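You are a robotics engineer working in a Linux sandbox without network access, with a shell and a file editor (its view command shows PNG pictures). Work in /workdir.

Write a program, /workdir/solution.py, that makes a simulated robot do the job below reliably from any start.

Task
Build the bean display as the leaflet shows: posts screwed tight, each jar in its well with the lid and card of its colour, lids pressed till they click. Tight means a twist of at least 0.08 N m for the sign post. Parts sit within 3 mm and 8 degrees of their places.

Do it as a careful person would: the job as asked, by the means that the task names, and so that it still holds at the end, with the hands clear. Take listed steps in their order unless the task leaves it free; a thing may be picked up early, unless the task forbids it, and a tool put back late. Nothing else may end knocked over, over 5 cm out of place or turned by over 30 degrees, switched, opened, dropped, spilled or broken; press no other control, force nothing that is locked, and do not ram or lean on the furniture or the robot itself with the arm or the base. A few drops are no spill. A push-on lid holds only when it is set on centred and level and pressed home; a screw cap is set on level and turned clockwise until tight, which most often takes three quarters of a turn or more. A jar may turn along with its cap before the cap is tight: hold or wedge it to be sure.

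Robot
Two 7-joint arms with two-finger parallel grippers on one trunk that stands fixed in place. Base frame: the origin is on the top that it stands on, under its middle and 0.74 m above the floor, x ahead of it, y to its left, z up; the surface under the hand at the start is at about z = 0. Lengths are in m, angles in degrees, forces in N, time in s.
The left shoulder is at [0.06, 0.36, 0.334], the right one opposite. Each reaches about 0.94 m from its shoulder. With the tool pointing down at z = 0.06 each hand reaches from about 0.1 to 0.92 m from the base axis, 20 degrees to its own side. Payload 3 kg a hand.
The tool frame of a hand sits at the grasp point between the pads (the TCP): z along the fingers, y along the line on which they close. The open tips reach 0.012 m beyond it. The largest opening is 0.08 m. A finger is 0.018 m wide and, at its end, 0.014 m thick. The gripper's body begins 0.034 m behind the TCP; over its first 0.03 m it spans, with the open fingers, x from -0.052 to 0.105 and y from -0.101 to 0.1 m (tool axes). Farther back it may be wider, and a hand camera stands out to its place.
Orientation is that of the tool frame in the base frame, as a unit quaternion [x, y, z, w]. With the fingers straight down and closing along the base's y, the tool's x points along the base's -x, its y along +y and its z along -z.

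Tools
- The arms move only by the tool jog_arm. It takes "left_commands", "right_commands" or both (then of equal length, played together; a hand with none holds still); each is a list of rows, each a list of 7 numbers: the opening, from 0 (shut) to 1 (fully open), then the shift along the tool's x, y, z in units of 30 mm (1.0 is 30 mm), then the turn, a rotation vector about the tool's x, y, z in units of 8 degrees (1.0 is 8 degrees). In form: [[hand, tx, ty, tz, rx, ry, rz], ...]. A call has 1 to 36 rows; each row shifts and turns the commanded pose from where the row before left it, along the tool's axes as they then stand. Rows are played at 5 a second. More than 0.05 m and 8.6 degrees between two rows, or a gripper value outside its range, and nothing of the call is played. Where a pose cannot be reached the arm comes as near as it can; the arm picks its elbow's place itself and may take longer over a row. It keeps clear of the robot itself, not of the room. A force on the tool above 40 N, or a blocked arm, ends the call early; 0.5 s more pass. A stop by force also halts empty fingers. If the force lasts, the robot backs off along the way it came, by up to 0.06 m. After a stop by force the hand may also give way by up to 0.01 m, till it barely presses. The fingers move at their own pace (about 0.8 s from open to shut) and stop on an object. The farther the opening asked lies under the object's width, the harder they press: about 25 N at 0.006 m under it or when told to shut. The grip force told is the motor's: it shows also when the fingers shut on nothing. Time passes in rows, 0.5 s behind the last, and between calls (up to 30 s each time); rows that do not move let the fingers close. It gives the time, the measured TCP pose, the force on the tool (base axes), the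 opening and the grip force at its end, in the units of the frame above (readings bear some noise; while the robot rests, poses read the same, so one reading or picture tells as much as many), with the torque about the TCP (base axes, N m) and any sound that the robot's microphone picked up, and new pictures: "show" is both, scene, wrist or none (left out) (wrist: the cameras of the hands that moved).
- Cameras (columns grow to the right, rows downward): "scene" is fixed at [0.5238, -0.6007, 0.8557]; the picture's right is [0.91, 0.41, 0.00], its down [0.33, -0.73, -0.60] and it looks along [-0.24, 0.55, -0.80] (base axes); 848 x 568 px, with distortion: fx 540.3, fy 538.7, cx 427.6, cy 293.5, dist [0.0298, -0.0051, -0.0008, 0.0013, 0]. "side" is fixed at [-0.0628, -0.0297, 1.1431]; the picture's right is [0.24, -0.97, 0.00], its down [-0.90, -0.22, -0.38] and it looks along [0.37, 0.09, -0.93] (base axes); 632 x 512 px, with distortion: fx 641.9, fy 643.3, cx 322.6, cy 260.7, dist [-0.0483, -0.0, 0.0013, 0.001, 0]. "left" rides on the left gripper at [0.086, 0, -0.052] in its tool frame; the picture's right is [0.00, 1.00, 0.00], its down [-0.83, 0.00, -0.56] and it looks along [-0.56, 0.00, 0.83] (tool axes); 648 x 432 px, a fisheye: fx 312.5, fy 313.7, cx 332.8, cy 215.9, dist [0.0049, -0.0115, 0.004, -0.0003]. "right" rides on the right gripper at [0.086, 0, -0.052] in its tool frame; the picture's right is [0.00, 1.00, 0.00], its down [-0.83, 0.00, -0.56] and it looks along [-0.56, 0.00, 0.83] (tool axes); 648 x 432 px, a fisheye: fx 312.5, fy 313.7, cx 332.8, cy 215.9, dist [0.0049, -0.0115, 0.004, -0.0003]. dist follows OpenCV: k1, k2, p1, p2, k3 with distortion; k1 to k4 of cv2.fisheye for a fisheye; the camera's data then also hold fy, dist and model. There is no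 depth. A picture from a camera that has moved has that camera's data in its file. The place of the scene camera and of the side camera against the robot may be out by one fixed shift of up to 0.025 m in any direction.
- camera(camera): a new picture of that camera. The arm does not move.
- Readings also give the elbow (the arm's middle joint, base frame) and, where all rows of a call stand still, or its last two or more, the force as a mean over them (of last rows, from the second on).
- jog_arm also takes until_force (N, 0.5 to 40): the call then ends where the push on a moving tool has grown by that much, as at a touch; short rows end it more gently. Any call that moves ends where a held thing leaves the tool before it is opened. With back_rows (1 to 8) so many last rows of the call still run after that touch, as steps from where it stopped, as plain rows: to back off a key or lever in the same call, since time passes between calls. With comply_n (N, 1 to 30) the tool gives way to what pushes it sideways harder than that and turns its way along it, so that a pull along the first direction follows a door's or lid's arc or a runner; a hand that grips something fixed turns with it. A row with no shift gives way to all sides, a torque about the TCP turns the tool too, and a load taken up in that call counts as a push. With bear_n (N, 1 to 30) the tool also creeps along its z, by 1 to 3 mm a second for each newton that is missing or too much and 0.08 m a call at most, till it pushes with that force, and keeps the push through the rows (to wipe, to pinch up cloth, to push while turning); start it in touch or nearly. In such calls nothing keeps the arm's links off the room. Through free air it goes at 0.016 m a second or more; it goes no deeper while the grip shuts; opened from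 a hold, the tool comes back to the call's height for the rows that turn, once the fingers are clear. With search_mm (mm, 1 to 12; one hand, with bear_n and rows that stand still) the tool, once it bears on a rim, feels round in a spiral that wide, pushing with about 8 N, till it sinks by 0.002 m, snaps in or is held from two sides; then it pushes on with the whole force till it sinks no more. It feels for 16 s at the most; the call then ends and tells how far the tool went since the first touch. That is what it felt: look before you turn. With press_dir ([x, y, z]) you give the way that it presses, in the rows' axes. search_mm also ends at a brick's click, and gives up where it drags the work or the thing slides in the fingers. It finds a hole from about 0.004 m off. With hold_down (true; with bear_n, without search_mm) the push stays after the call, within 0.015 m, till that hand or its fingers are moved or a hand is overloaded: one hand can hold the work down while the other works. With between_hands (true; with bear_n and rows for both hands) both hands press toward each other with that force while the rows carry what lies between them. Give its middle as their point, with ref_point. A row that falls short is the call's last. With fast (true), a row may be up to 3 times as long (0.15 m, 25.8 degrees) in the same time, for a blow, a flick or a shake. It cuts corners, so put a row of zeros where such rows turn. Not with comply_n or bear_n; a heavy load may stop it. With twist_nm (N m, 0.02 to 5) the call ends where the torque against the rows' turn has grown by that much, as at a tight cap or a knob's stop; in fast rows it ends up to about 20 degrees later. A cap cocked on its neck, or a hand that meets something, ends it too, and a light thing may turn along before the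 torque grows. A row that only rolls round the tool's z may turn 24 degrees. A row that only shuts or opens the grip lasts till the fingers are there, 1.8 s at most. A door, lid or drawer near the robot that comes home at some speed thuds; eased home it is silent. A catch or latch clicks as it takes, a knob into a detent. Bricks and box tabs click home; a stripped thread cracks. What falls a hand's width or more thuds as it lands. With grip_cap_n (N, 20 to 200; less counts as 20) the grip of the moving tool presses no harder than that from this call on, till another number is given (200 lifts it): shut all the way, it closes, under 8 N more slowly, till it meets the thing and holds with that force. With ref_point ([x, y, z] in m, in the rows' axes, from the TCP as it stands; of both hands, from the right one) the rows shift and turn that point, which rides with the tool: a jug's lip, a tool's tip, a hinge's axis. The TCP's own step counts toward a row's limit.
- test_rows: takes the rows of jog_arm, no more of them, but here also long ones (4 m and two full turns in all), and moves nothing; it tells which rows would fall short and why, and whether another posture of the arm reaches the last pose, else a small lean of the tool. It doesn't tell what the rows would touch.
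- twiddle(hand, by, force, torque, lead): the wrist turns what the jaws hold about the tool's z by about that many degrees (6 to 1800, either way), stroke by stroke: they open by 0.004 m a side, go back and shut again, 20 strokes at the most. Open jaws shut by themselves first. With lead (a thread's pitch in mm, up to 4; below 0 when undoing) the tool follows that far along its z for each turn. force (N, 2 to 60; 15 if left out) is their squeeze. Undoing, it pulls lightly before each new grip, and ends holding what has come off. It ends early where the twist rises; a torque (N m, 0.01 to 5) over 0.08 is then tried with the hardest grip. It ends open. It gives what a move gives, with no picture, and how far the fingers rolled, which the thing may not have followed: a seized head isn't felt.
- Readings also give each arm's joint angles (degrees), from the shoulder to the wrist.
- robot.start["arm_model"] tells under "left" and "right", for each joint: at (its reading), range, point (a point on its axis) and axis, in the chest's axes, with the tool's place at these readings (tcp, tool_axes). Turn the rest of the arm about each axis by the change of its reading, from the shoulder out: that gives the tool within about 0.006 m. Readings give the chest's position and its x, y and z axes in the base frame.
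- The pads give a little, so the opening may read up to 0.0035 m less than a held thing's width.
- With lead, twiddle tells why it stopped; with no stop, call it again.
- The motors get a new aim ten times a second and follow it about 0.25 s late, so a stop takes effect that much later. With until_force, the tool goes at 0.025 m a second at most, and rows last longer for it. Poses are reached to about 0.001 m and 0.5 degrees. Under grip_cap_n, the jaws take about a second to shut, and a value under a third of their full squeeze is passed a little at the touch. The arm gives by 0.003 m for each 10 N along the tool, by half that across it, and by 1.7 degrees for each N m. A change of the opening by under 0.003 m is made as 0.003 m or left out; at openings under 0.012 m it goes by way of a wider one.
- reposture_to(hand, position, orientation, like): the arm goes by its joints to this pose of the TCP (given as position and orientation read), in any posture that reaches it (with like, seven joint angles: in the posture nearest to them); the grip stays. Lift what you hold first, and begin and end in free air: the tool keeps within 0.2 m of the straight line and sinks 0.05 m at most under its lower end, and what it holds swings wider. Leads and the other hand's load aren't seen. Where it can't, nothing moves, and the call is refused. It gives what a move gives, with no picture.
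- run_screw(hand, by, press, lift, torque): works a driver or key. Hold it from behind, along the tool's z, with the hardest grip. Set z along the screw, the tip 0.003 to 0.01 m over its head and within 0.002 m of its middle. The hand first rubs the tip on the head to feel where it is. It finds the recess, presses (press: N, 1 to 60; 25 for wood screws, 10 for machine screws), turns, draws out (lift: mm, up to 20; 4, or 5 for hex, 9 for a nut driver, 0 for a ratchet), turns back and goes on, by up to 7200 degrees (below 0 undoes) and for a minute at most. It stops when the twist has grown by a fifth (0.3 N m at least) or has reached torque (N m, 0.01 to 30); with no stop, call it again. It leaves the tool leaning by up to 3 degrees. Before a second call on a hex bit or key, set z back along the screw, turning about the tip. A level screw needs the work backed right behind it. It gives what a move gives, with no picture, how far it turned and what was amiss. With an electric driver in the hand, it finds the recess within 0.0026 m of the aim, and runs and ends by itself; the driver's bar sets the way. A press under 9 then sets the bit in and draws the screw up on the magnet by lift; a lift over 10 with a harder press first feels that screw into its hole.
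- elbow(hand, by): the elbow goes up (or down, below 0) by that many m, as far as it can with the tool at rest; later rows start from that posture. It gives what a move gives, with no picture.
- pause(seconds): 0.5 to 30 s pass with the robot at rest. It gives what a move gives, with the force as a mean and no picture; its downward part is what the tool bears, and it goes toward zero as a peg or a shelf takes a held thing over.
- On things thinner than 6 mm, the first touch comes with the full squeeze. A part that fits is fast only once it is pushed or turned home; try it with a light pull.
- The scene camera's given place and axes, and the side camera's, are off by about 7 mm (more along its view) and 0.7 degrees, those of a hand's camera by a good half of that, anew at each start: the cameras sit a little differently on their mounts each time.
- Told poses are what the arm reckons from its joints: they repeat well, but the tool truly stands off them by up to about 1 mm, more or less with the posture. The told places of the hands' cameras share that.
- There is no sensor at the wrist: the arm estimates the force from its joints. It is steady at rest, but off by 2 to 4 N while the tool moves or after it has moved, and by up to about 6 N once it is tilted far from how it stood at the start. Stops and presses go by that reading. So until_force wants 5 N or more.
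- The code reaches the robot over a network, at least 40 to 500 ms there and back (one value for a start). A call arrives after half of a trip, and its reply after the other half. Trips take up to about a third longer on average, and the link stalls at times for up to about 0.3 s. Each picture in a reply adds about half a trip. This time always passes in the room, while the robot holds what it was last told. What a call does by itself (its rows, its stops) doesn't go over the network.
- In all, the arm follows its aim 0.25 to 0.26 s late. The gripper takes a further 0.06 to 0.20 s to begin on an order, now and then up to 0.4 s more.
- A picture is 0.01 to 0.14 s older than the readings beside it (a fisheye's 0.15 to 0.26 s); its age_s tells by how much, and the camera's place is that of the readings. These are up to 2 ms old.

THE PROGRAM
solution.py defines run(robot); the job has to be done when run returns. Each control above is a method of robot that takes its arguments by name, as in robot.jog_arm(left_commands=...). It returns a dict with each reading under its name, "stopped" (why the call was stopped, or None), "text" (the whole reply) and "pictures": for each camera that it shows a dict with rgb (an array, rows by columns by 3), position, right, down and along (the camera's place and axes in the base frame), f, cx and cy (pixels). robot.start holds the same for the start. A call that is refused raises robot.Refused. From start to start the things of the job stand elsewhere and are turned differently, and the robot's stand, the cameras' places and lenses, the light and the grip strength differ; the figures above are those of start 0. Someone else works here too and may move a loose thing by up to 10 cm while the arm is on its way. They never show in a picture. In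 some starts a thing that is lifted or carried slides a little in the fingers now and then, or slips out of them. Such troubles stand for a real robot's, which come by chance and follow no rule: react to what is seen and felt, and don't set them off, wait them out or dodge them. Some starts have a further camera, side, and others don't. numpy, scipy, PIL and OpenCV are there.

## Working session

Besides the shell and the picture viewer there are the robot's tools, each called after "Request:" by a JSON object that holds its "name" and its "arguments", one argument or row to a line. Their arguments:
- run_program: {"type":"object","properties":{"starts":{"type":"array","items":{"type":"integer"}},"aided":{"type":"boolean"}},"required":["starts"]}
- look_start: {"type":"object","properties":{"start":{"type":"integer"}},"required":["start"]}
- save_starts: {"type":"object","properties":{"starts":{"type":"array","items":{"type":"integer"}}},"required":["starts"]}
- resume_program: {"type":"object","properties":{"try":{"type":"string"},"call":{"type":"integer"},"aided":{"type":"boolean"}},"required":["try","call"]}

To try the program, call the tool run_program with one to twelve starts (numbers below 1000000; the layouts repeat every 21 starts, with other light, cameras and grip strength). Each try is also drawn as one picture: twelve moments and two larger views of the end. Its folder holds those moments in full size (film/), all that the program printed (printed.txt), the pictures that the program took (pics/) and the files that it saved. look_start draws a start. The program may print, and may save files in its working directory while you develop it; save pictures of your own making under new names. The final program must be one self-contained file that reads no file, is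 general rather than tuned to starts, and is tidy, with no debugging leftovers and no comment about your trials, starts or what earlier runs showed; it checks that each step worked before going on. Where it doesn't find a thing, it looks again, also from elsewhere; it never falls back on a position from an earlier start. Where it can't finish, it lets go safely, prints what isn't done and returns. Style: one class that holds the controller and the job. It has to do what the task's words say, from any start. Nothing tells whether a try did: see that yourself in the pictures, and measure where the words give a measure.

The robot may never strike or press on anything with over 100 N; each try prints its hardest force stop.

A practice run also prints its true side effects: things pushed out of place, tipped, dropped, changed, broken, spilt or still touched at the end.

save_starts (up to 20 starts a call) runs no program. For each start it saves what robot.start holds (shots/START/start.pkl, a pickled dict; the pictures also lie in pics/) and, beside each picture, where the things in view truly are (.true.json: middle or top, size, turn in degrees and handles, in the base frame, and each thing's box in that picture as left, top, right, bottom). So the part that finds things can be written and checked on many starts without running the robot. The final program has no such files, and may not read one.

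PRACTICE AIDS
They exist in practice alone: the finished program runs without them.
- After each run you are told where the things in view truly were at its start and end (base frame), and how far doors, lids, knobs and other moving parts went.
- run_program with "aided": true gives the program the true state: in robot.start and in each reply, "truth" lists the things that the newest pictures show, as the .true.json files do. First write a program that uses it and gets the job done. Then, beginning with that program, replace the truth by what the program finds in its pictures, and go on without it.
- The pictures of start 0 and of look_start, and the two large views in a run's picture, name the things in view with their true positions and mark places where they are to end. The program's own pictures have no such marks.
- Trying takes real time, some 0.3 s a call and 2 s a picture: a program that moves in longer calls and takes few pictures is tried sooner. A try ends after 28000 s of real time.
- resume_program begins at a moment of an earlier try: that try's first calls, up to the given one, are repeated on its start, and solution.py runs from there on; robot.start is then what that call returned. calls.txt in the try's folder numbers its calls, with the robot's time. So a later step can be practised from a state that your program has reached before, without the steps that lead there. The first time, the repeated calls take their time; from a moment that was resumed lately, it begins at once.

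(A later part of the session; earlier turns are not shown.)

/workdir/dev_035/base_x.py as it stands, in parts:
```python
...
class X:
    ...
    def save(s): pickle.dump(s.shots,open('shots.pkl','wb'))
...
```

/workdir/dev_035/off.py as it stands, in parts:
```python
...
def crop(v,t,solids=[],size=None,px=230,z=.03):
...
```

```bash
cd /workdir && python3 - <<'E'
from PIL import Image
import glob
ims=[]
for s in range(166,176):
    f=sorted(glob.glob(f'runs/073_start{s}/film/*.png'))[-1]
    im=Image.open(f).convert('RGB'); print(s,f,im.size)
im=Image.open('runs/073_start174/film/11_1555s.png').convert('RGB')
w,h=im.size
im.crop((int(w*.38),int(h*.14),int(w*.72),int(h*.66))).resize((1100,1120),Image.LANCZOS).save('/tmp/z174.png')
E
ls runs/073_start174/pics | tail -30; ls runs/073_start174/pics | wc -l; sed -n 405,440p runs/073_start174/calls.txt
```

```text
166 runs/073_start166/film/11_1563s.png (640, 400)
167 runs/073_start167/film/11_1495s.png (640, 400)
168 runs/073_start168/film/11_1585s.png (640, 400)
169 runs/073_start169/film/11_1696s.png (640, 400)
170 runs/073_start170/film/11_1400s.png (640, 400)
171 runs/073_start171/film/11_1964s.png (640, 400)
172 runs/073_start172/film/11_1613s.png (640, 400)
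173 runs/073_start173/film/11_1460s.png (640, 400)
174 runs/073_start174/film/11_1555s.png (640, 400)
175 runs/073_start175/film/11_1472s.png (640, 400)
620_left.json
620_left.png
626_left.json
626_left.png
636_right.json
636_right.png
637_left.json
637_left.png
640_right.json
640_right.png
641_left.json
641_left.png
644_right.json
644_right.png
645_left.json
645_left.png
652_left.json
652_left.png
663_right.json
663_right.png
664_left.json
664_left.png
667_right.json
667_right.png
668_left.json
668_left.png
671_right.json
671_right.png
672_left.json
672_left.png
296
405 1089.8 s reposture_to
406 1091.5 s reposture_to
407 1093.0 s reposture_to
408 1095.2 s jog_arm
409 1098.3 s reposture_to
410 1100.3 s reposture_to
411 1102.4 s reposture_to
412 1104.5 s reposture_to
413 1106.3 s reposture_to
414 1107.5 s jog_arm
415 1108.9 s jog_arm
416 1112.3 s jog_arm
417 1114.5 s jog_arm
418 1115.7 s jog_arm
419 1117.2 s jog_arm
420 1119.3 s jog_arm
421 1122.4 s jog_arm
422 1123.6 s jog_arm
423 1125.1 s jog_arm
424 1126.7 s reposture_to
425 1127.9 s jog_arm
426 1129.7 s jog_arm
427 1132.3 s jog_arm
428 1136.3 s jog_arm
429 1139.4 s jog_arm
430 1143.2 s jog_arm
431 1146.4 s reposture_to
432 1149.4 s reposture_to
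433 1152.5 s reposture_to
434 1154.7 s reposture_to
435 1156.8 s reposture_to
436 1159.0 s reposture_to
437 1161.1 s reposture_to
438 1163.2 s reposture_to
439 1164.4 s jog_arm
440 1167.0 s jog_arm
```

View /tmp/z174.png

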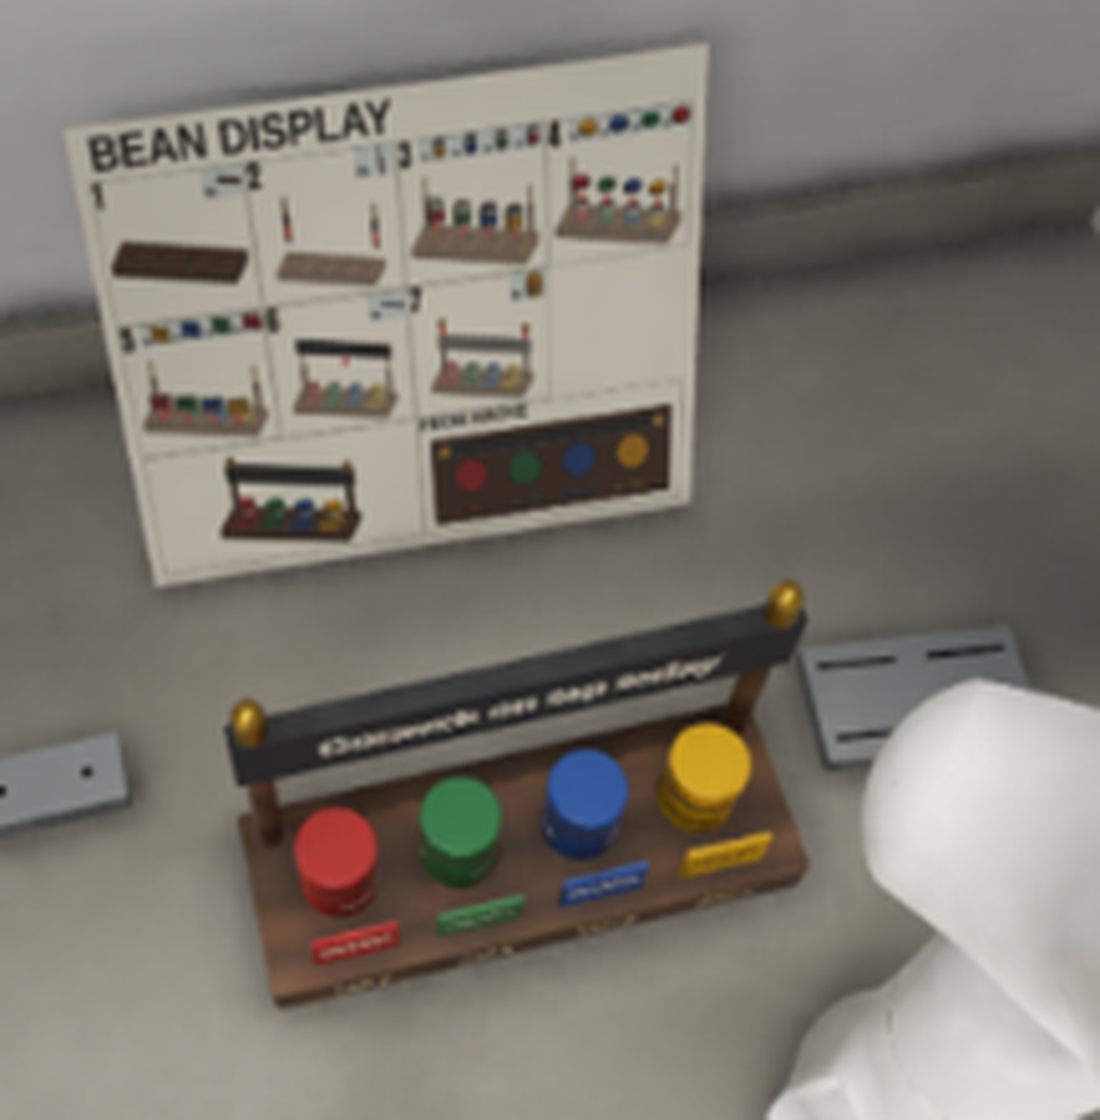

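```bash
cd /workdir && python3 - <<'E'
from PIL import Image, ImageDraw
import glob
M=Image.new('RGB',(640*3,400*4))
for i,s in enumerate(range(166,176)):
    f=sorted(glob.glob(f'runs/073_start{s}/film/*.png'))[-1]
    im=Image.open(f).convert('RGB'); ImageDraw.Draw(im).text((30,5),str(s),fill=(255,0,0))
    M.paste(im,(640*(i%3),400*(i//3)))
M.save('/tmp/ends.png')
fs=[f for f in sorted(glob.glob('runs/073_start174/pics/4[1-4]*.png'))]
print(fs)
fs=[f for f in fs if 414<=int(f.split('/')[-1][:3])<=447][:9]
M=Image.new('RGB',(648*3,432*((len(fs)+2)//3)))
for i,f in enumerate(fs):
    im=Image.open(f).convert('RGB').resize((648,432)); ImageDraw.Draw(im).text((5,5),f.split('/')[-1],fill=(255,0,0))
    M.paste(im,(648*(i%3),432*(i//3)))
M.save('/tmp/stop174.png')
E
for s in $(seq 166 175); do echo "== $s"; cat runs/073_start$s/printed.txt; cmp runs/073_start$s/solution.py solution.py; done
```

```text
['runs/073_start174/pics/411_right.png', 'runs/073_start174/pics/412_left.png', 'runs/073_start174/pics/418_right.png', 'runs/073_start174/pics/419_left.png', 'runs/073_start174/pics/425_right.png', 'runs/073_start174/pics/427_left.png', 'runs/073_start174/pics/440_left.png']
== 166
1018 s: looking for the green lid
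1554 s: the display is built
== 167
803 s: the red lid has slid in the fingers
925 s: stopped in row 6 (right hand): the held thing left the tool, with the green lid
925 s: looking for the green lid
1487 s: the display is built
== 168
559 s: stopped in row 11 (left hand): the held thing left the tool, with the red jar
559 s: looking for the red jar
708 s: the red jar has slid in the fingers
769 s: looking for the red jar
1579 s: the display is built
== 169
678 s: stopped in row 11 (left hand): the held thing left the tool, with the red jar
678 s: looking for the red jar
1687 s: the display is built
== 170
146 s: looking for the base
1391 s: the display is built
== 171
160 s: looking for the base
185 s: looking for the base
382 s: stopped in row 11 (left hand): the held thing left the tool, with the post
382 s: looking for the post
419 s: the post has slid in the fingers
600 s: stopped in row 11 (right hand): the held thing left the tool, with the yellow jar
600 s: looking for the yellow jar
704 s: looking for the yellow jar
1931 s: the display is built
== 172
150 s: looking for the base
1370 s: looking for the green card
1605 s: the display is built
== 173
158 s: looking for the base
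1449 s: the display is built
== 174
164 s: looking for the base
1136 s: stopped in row 16 (left hand): the force on the tool passed its limit at 40 N (the readings are from after the stop)
1544 s: the display is built
== 175
148 s: looking for the base
1121 s: the blue card has slid in the fingers
1298 s: the sign has slid in the fingers
1322 s: the sign has slid in the fingers
1462 s: the display is built
```

View /tmp/ends.png

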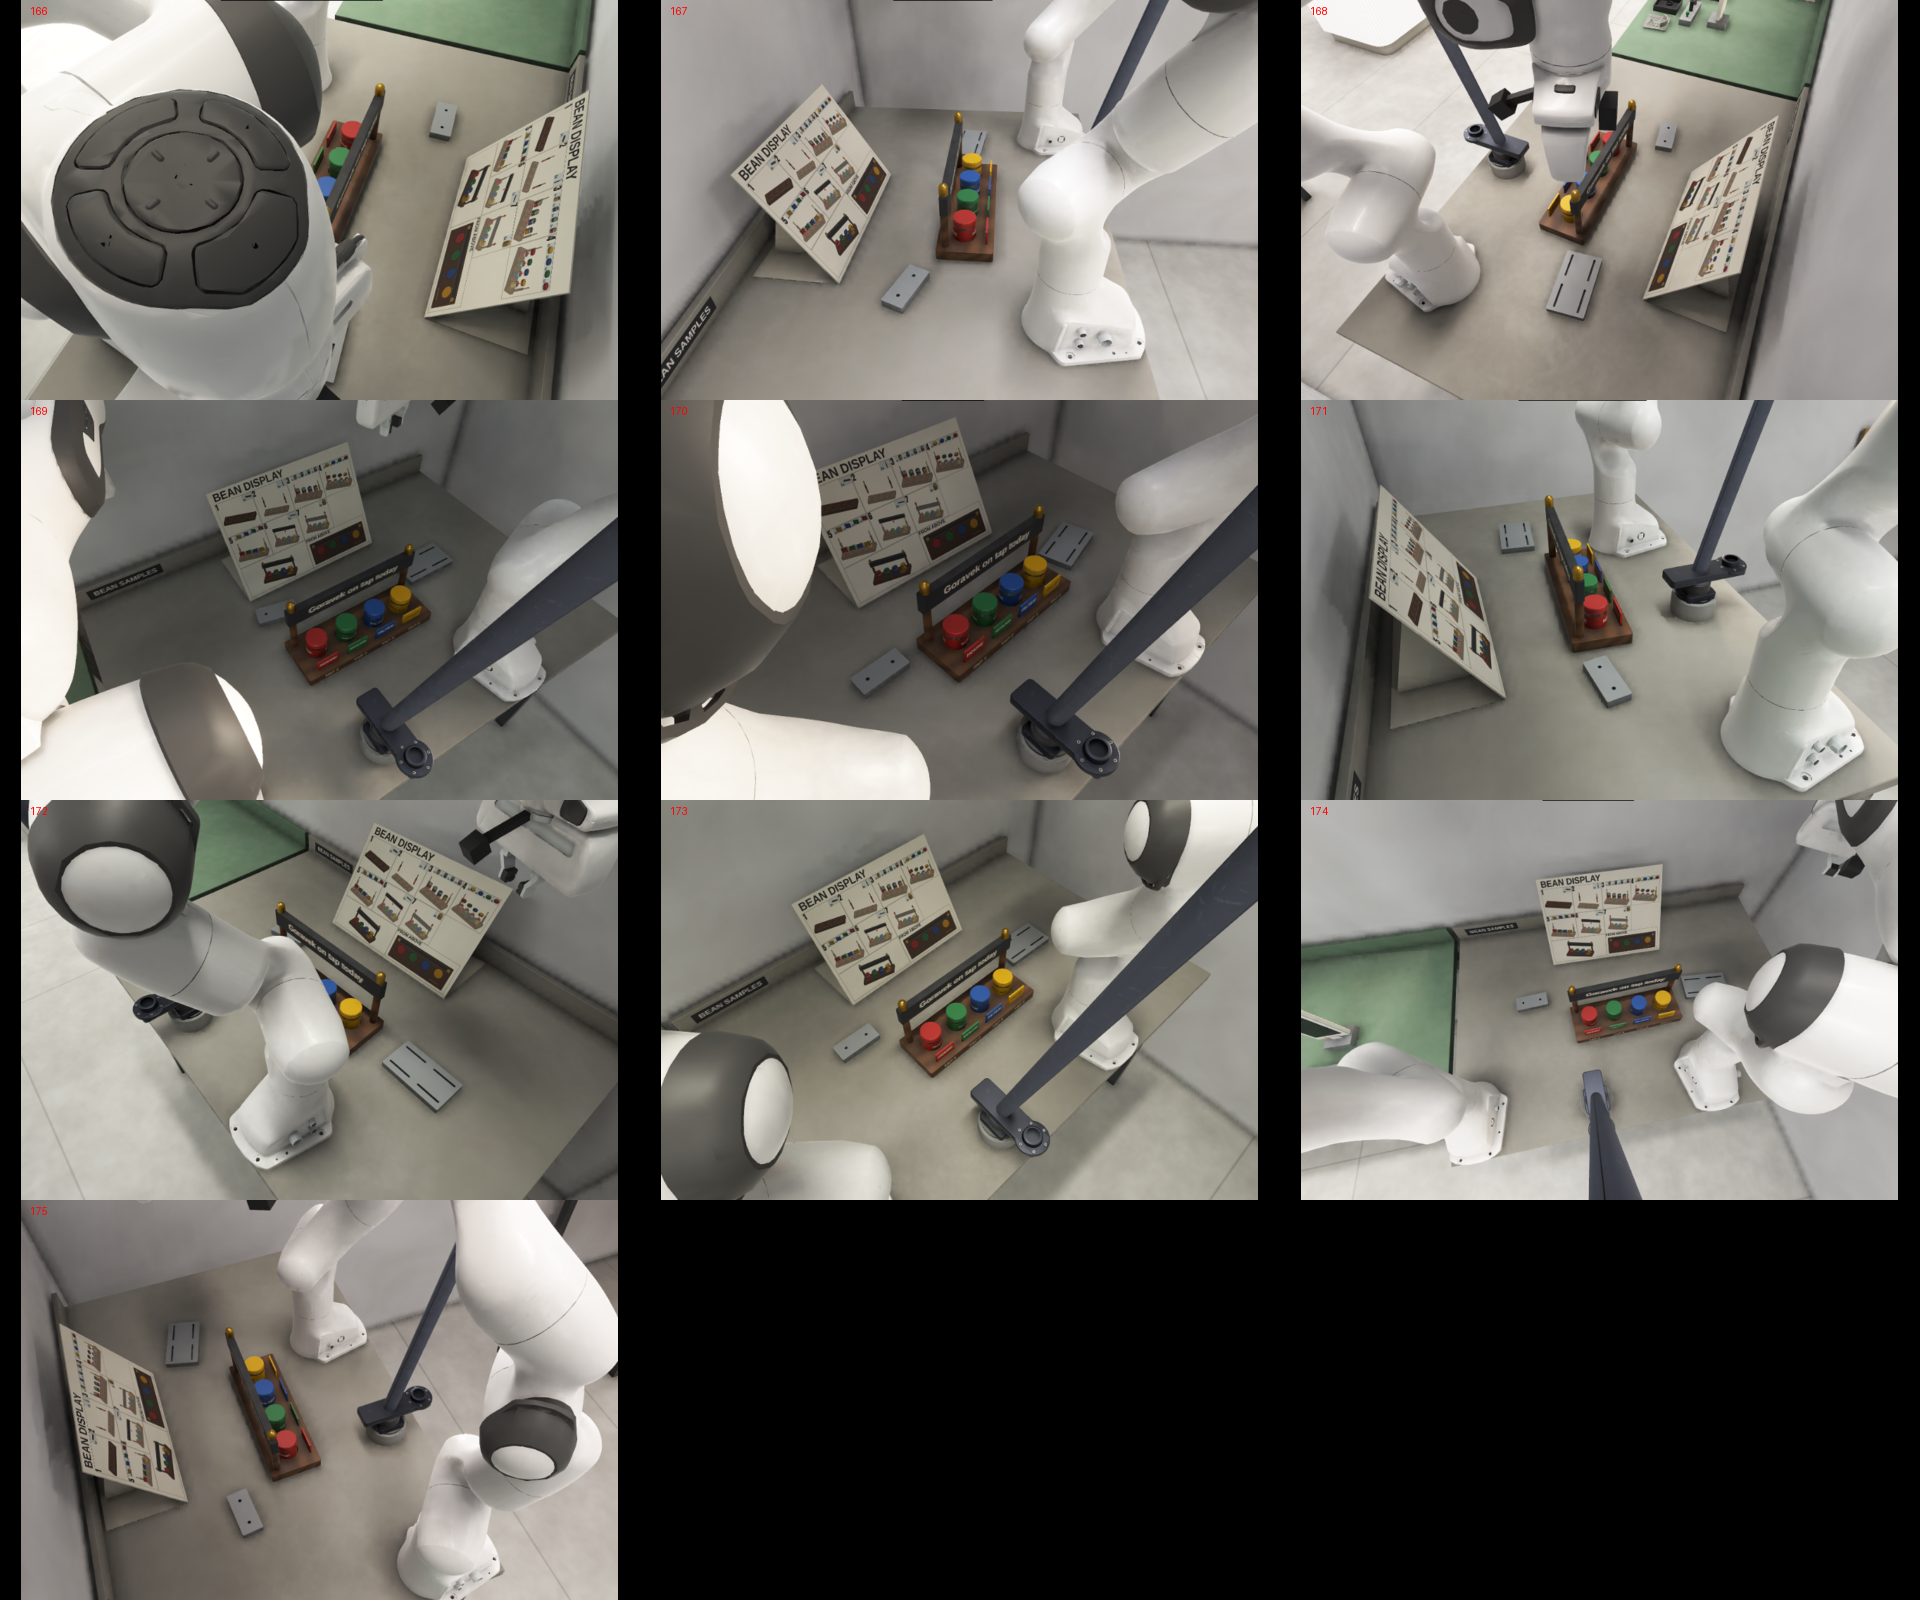

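View /tmp/stop174.png

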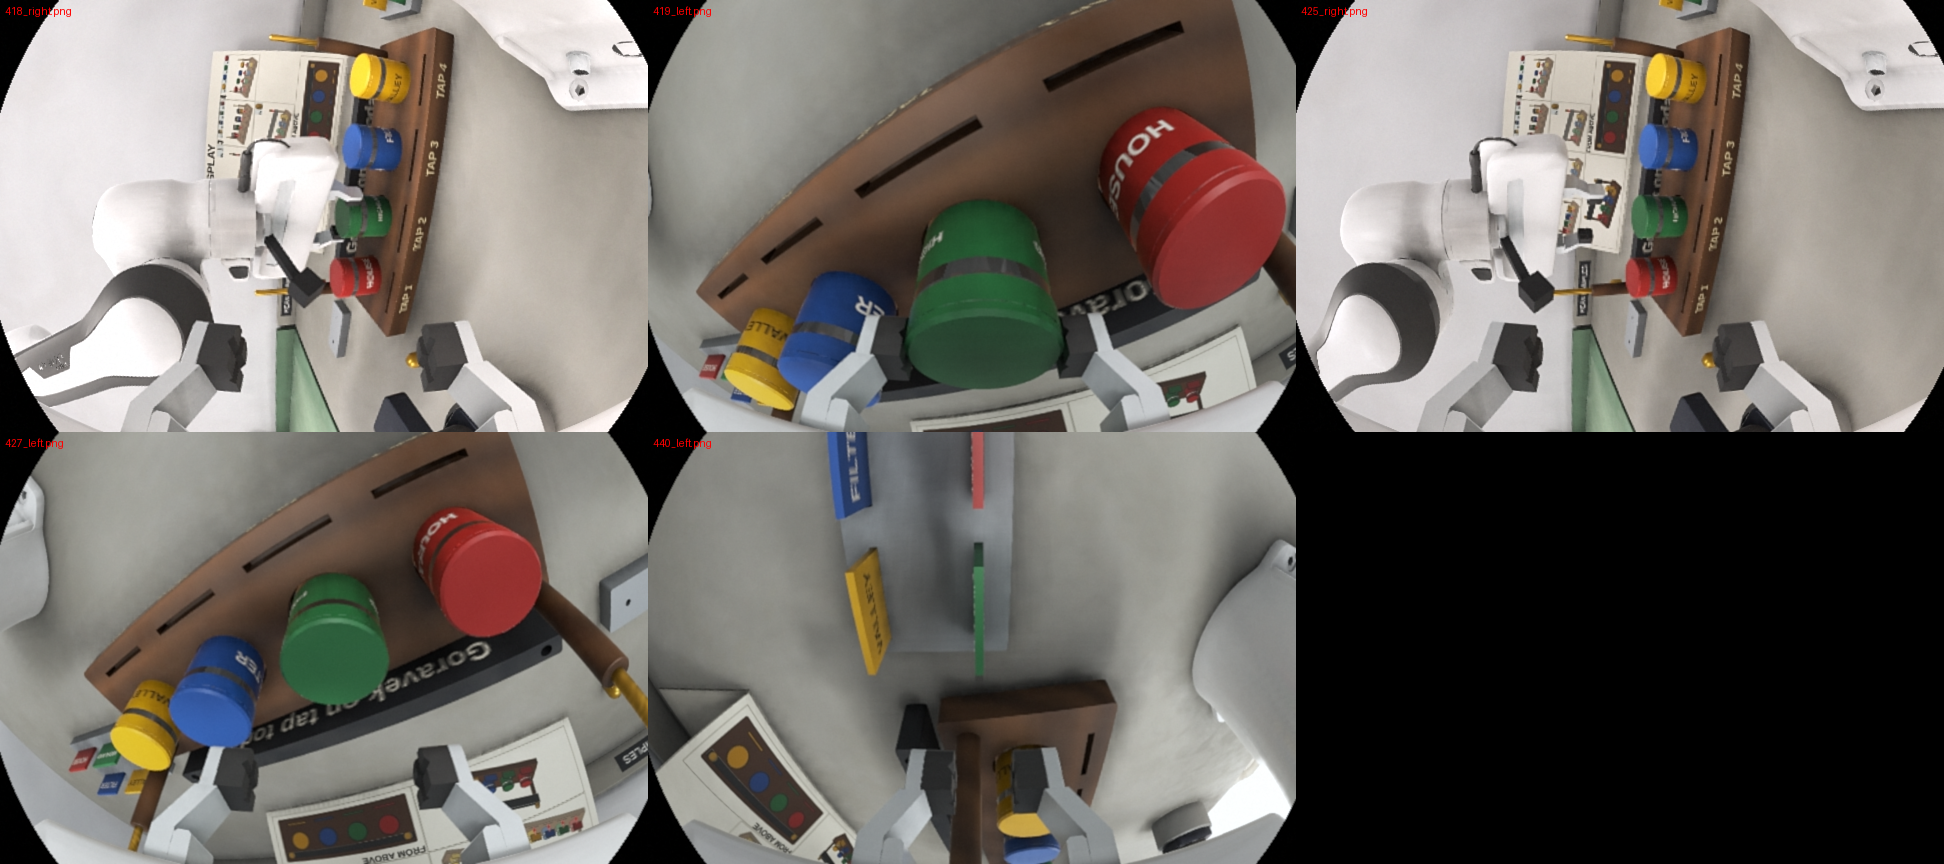

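```bash
cd /workdir && grep -n -E "def (click|press|push|tamp|seat|fit_lid|put_lid|lid)" solution.py; grep -n -E "snap" solution.py; python3 - <<'E'
import re
s=open('solution.py').read()
for m in re.finditer(r'\n    def (\w+)\(.*?(?=\n    def |\n\n\ndef |\Z)',s,re.S):
    if 'snap' in m.group(0) or m.group(1).startswith('press'):
        print(m.group(0))
E
grep -n -E "open\(|pickle|truth|imwrite|\.save\(" solution.py; grep -c "^class " solution.py
```

```text
1063:    def push(self, hand):
1914:    def click(self, hand):
1923:    def press_home(self, hand, card):
1978:    def pushes(self, thing):
1911:    def snapped(self):
1912:        return "snap" in self.heard or "click" in self.heard
1915:        """Presses the held lid slowly, harder and harder, until it is heard to snap on; whether it was."""
1919:            if self.snapped():
1952:                seated = self.snapped() or seated and self.click(hand)

    def snapped(self):
        return "snap" in self.heard or "click" in self.heard


    def click(self, hand):
        """Presses the held lid slowly, harder and harder, until it is heard to snap on; whether it was."""
        for force in CLICK_FORCES:
            self.move(hand, self.aim[hand][0] - (GIVE * force + 0.006) * UP, step=0.0006, until_force=force)
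            self.set_push(hand, 0)
            if self.snapped():
                return True
        return False


    def press_home(self, hand, card):
        """Pushes a card down with the shut fingertips, as near its middle as they can get; whether it is home."""
        self.set_opening(hand, 0)
        R = self.aim[hand][1]
        tip = R @ [-0.009 * np.sign(R[2, 0].round(1)), 0, 0.012]
        shifts = np.array([0, 1, -1, 2, -2, 3, -3, 4, -4]) * 0.006
        goals = card.p + 2 * CARD_HALF[2] * UP - tip + shifts[:, None] * card.R[:, 1]
        gaps = np.min([self.hand_gap(self.load_balls(hand), goals + rise * UP, np.tile(R, (len(goals), 1, 1)),
                                     self.solids([card])) for rise in (0, 0.015, 0.03, 0.05)], 0)
        goal = goals[np.argmax(np.minimum(gaps, 0.003) - 0.01 * np.abs(shifts))]
        self.move(hand, np.r_[goal[:2], self.aim[hand][0][2]], until_force=10)
        self.move(hand, goal + 0.016 * UP, step=0.012, until_force=10)
        touched = self.move(hand, goal - 0.004 * UP, step=0.0012, until_force=6)["stopped"]
        height = self.pose(hand)[0][2]
        if touched and height > goal[2] + 0.002:
            height = self.bear(hand, 14)
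        self.rise(hand, "card")
        return bool(touched) and height < goal[2] + 0.0025


    def put(self, hand, site, planned=None):
        """Seats the held thing on a site, makes it fast where that is its place, and lets go."""
        thing, self.heard = self.held[hand], ""
        final = any(site is other for other in self.sites)
        for _ in range(4):
            aim = self.take_aim(hand, site, planned)
            if aim is None:
                return False
            seated = self.lower(hand, site, *aim) and self.seen_in(hand, site)
            if final and site.kind == "lid":
                seated = self.snapped() or seated and self.click(hand)
            if seated:
                if final and site.kind == "post" and apart(thing.grip, grips_for("post")[0]) < SLID:
                    site.tight = self.screw(hand)
                self.let_go(hand)
                settle(thing, site)
                thing.parked = not final and thing.kind == "post" and site.host is not None
                return True
            self.rise(hand, site.kind)
        self.balked[hand].append(self.stance.above)
        return False

    # --------------------------------------------------------------------- a part that is hemmed in

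1
```

```bash
cd /workdir && tail -3 runs/073_start174/calls.txt; awk '{print $4}' runs/073_start174/calls.txt | sort | uniq -c; cat runs/073_start174/pics/427_left.json | head -c 900; echo; ls runs/073_start174/pics/*.png | sed 's/.*\///' | tr '\n' ' '; grep -n -E "robot\.(camera|test_rows|pause)|show=" solution.py
```

```text
621 1551.5 s reposture_to
622 1553.4 s reposture_to
623 1555.0 s reposture_to
    366 jog_arm
    253 reposture_to
      4 twiddle
{"position": [0.1917, -0.0685, 0.1948], "right": [0.4594, 0.8882, -0.0024], "down": [0.7273, -0.3747, 0.5749], "along": [0.5099, -0.2658, -0.8181], "f": 312.5, "cx": 332.8, "cy": 215.9, "fy": 313.7, "dist": [0.0049, -0.0115, 0.004, -0.0003], "model": "fisheye", "age_s": 0.185}
000_left.png 000_right.png 000_scene.png 000_side.png 007_right.png 011_right.png 014_right.png 019_right.png 022_right.png 026_right.png 028_right.png 031_right.png 034_right.png 036_right.png 043_left.png 049_left.png 051_left.png 057_left.png 061_left.png 063_left.png 068_left.png 071_left.png 073_left.png 079_left.png 088_left.png 093_left.png 105_right.png 106_left.png 110_right.png 111_left.png 122_right.png 123_left.png 129_left.png 141_right.png 142_left.png 145_right.png 146_left.png 157_right.png 158_left.png 166_right.png 177_left.png 178_right.png 181_left.png 182_right.png 185_left.png 187_right.png 193_left.png 208_right.png 209_left.png 212_right.png 213_left.png 217_right.png 218_left.png 225_left.png 236_right.png 237_left.png 240_right.png 241_left.png 244_right.png 245_left.png 253_left.png 265_right.png 266_left.png 269_right.png 270_left.png 273_right.png 274_left.png 286_right.png 300_left.png 301_right.png 307_left.png 308_right.png 314_left.png 315_right.png 323_right.png 336_left.png 337_right.png 343_left.png 344_right.png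 353_left.png 354_right.png 364_left.png 376_right.png 377_left.png 384_right.png 385_left.png 391_right.png 392_left.png 397_left.png 411_right.png 412_left.png 418_right.png 419_left.png 425_right.png 427_left.png 440_left.png 462_right.png 463_left.png 466_right.png 467_left.png 470_right.png 471_left.png 488_right.png 499_left.png 500_right.png 507_left.png 508_right.png 517_left.png 518_right.png 521_left.png 522_right.png 525_left.png 526_right.png 534_right.png 549_left.png 550_right.png 553_left.png 554_right.png 557_left.png 558_right.png 573_left.png 585_right.png 586_left.png 589_right.png 590_left.png 593_right.png 594_left.png 599_left.png 610_right.png 611_left.png 615_right.png 616_left.png 619_right.png 620_left.png 626_left.png 636_right.png 637_left.png 640_right.png 641_left.png 644_right.png 645_left.png 652_left.png 663_right.png 664_left.png 667_right.png 668_left.png 671_right.png 672_left.png 1312:        picture = self.stand(hand, 2, show="wrist")["pictures"][hand]
```

```bash
cd /workdir && python3 - <<'E'
from PIL import Image, ImageDraw
fs=['467_left','470_right','471_left','488_right','499_left','507_left']
M=Image.new('RGB',(648*3,432*2))
for i,f in enumerate(fs):
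    im=Image.open(f'runs/073_start174/pics/{f}.png').convert('RGB'); ImageDraw.Draw(im).text((5,5),f,fill=(255,0,0))
    M.paste(im,(648*(i%3),432*(i//3)))
M.save('/tmp/stop174b.png')
import re
s=open('solution.py').read()
for m in re.finditer(r'\n    def (\w+)\(.*?(?=\n    def |\n\n\ndef |\Z)',s,re.S):
    if m.group(1) in ('lower','let_go','rise','bear','seen_in','take_aim','set_push'):
        print(m.group(0))
E
```

```text
    def rise(self, hand, kind):
        steps = [0.004] * 5 + [(HANDLING[kind].depth + RISE - 0.02) / 6] * 6
        self.jog(hand, [(step * UP @ self.aim[hand][1], np.zeros(3)) for step in steps])


    def let_go(self, hand):
        """Opens the fingers and goes up, after drawing them out if one of them is under the thing."""
        thing, (p, R) = self.held[hand], self.aim[hand]
        self.in_hands()
        self.held[hand] = None
        self.set_opening(hand, max(thing.grip.width + RELEASE_PLAY, NARROWEST), rows=2)
        if is_underhand(R):
            self.move(hand, p - 0.022 * R[:, 2], step=0.004)
        self.rise(hand, thing.kind)

    # ------------------------------------------------------------------------------------- seating


    def set_push(self, hand, force):
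        """Goes up or down by as much as the arm gives, till the tool presses on what it touches with a force."""
        for _ in range(2):
            self.jog(hand, [(GIVE * (max(self.push(hand)[2], 0) - force) * UP @ self.pose(hand)[1], np.zeros(3))])
            self.aim[hand] = self.pose(hand)


    def bear(self, hand, force, **options):
        """Presses straight down and takes the load off again; returns the height that the tool sank to."""
        self.stand(hand, 12, bear_n=force, press_dir=(-UP @ self.pose(hand)[1]).tolist(), **options)
        height = self.pose(hand)[0][2]
        self.set_push(hand, 0)
        return height


    def take_aim(self, hand, site, planned):
        """Brings the held thing over a site; returns the tool's pose that seats it, or None."""
        thing, how = self.held[hand], HANDLING[site.kind]
        for _ in range(4):
            stances = self.putting_stances(hand, site, [thing.grip], self.solids())
            stances += [planned] if planned and apart(thing.grip, planned.grip) < SLID else []
            stances = stances or self.putting_stances(hand, altered(site, p=site.p + how.short * UP), [thing.grip],
                                                      self.solids())
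            if not stances or not self.holds(hand, thing.kind):
                break
            stance = self.stance = stances[0]
            if not self.travel(hand, stance.above):
                self.balked[hand].append(stance.above)
                continue
            p, R = tool_at(site, thing.grip, stance.turn)
            self.move(hand, p + (how.depth + HOVER) * UP, R, step=0.012, until_force=10)
            views = self.observe(hand, [*self.in_hands(), site])
            if not self.holds(hand, thing.kind):
                break
            if views and not self.sight_load(hand, views, site):
                return tool_at(self.centred(site, views), thing.grip, stance.turn)
            self.rise(hand, thing.kind)
            if not views:
                self.refind_base()
        return None


    def lower(self, hand, site, p, R):
        """Lowers the held thing into its seat, feeling round where it is caught; whether it got in."""
        how = HANDLING[site.kind]
        end = p + CARD_SLIDE * UP if site.kind == "card" else p - 0.002 * UP
        enough = max(end[2], p[2]) + how.short
        for peck in PECKS if site.kind == "post" else PECKS[:1]:
            aside = midway([site], R[:, 1])[1] @ peck
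            self.move(hand, p + aside + (how.depth + 0.003) * UP, R, step=0.004, until_force=12)
            if not self.holds(hand, site.kind):
                return False
            touched = self.move(hand, end + aside, R, step=0.0015, until_force=7)["stopped"]
            height = self.pose(hand)[0][2]
            if height < enough or not touched or not self.holds(hand, site.kind):
                break
        on_rim = touched and enough < height < p[2] + how.depth + 0.004
        if on_rim and site.kind != "post" and site.host and self.holds(hand, site.kind):
            height = self.bear(hand, 8, search_mm=3)
            if site.kind == "card" and height < end[2]:
                self.move(hand, np.r_[self.aim[hand][0][:2], end[2]], step=0.003)
        return height < enough and self.holds(hand, site.kind)


    def seen_in(self, hand, site):
        """Whether the pictures, too, have the held thing in its seat."""
        views = self.observe(hand, [*self.in_hands(), site])
        if views:
            self.sight_load(hand, views, site)
        return is_in(self.held[hand], site)
```

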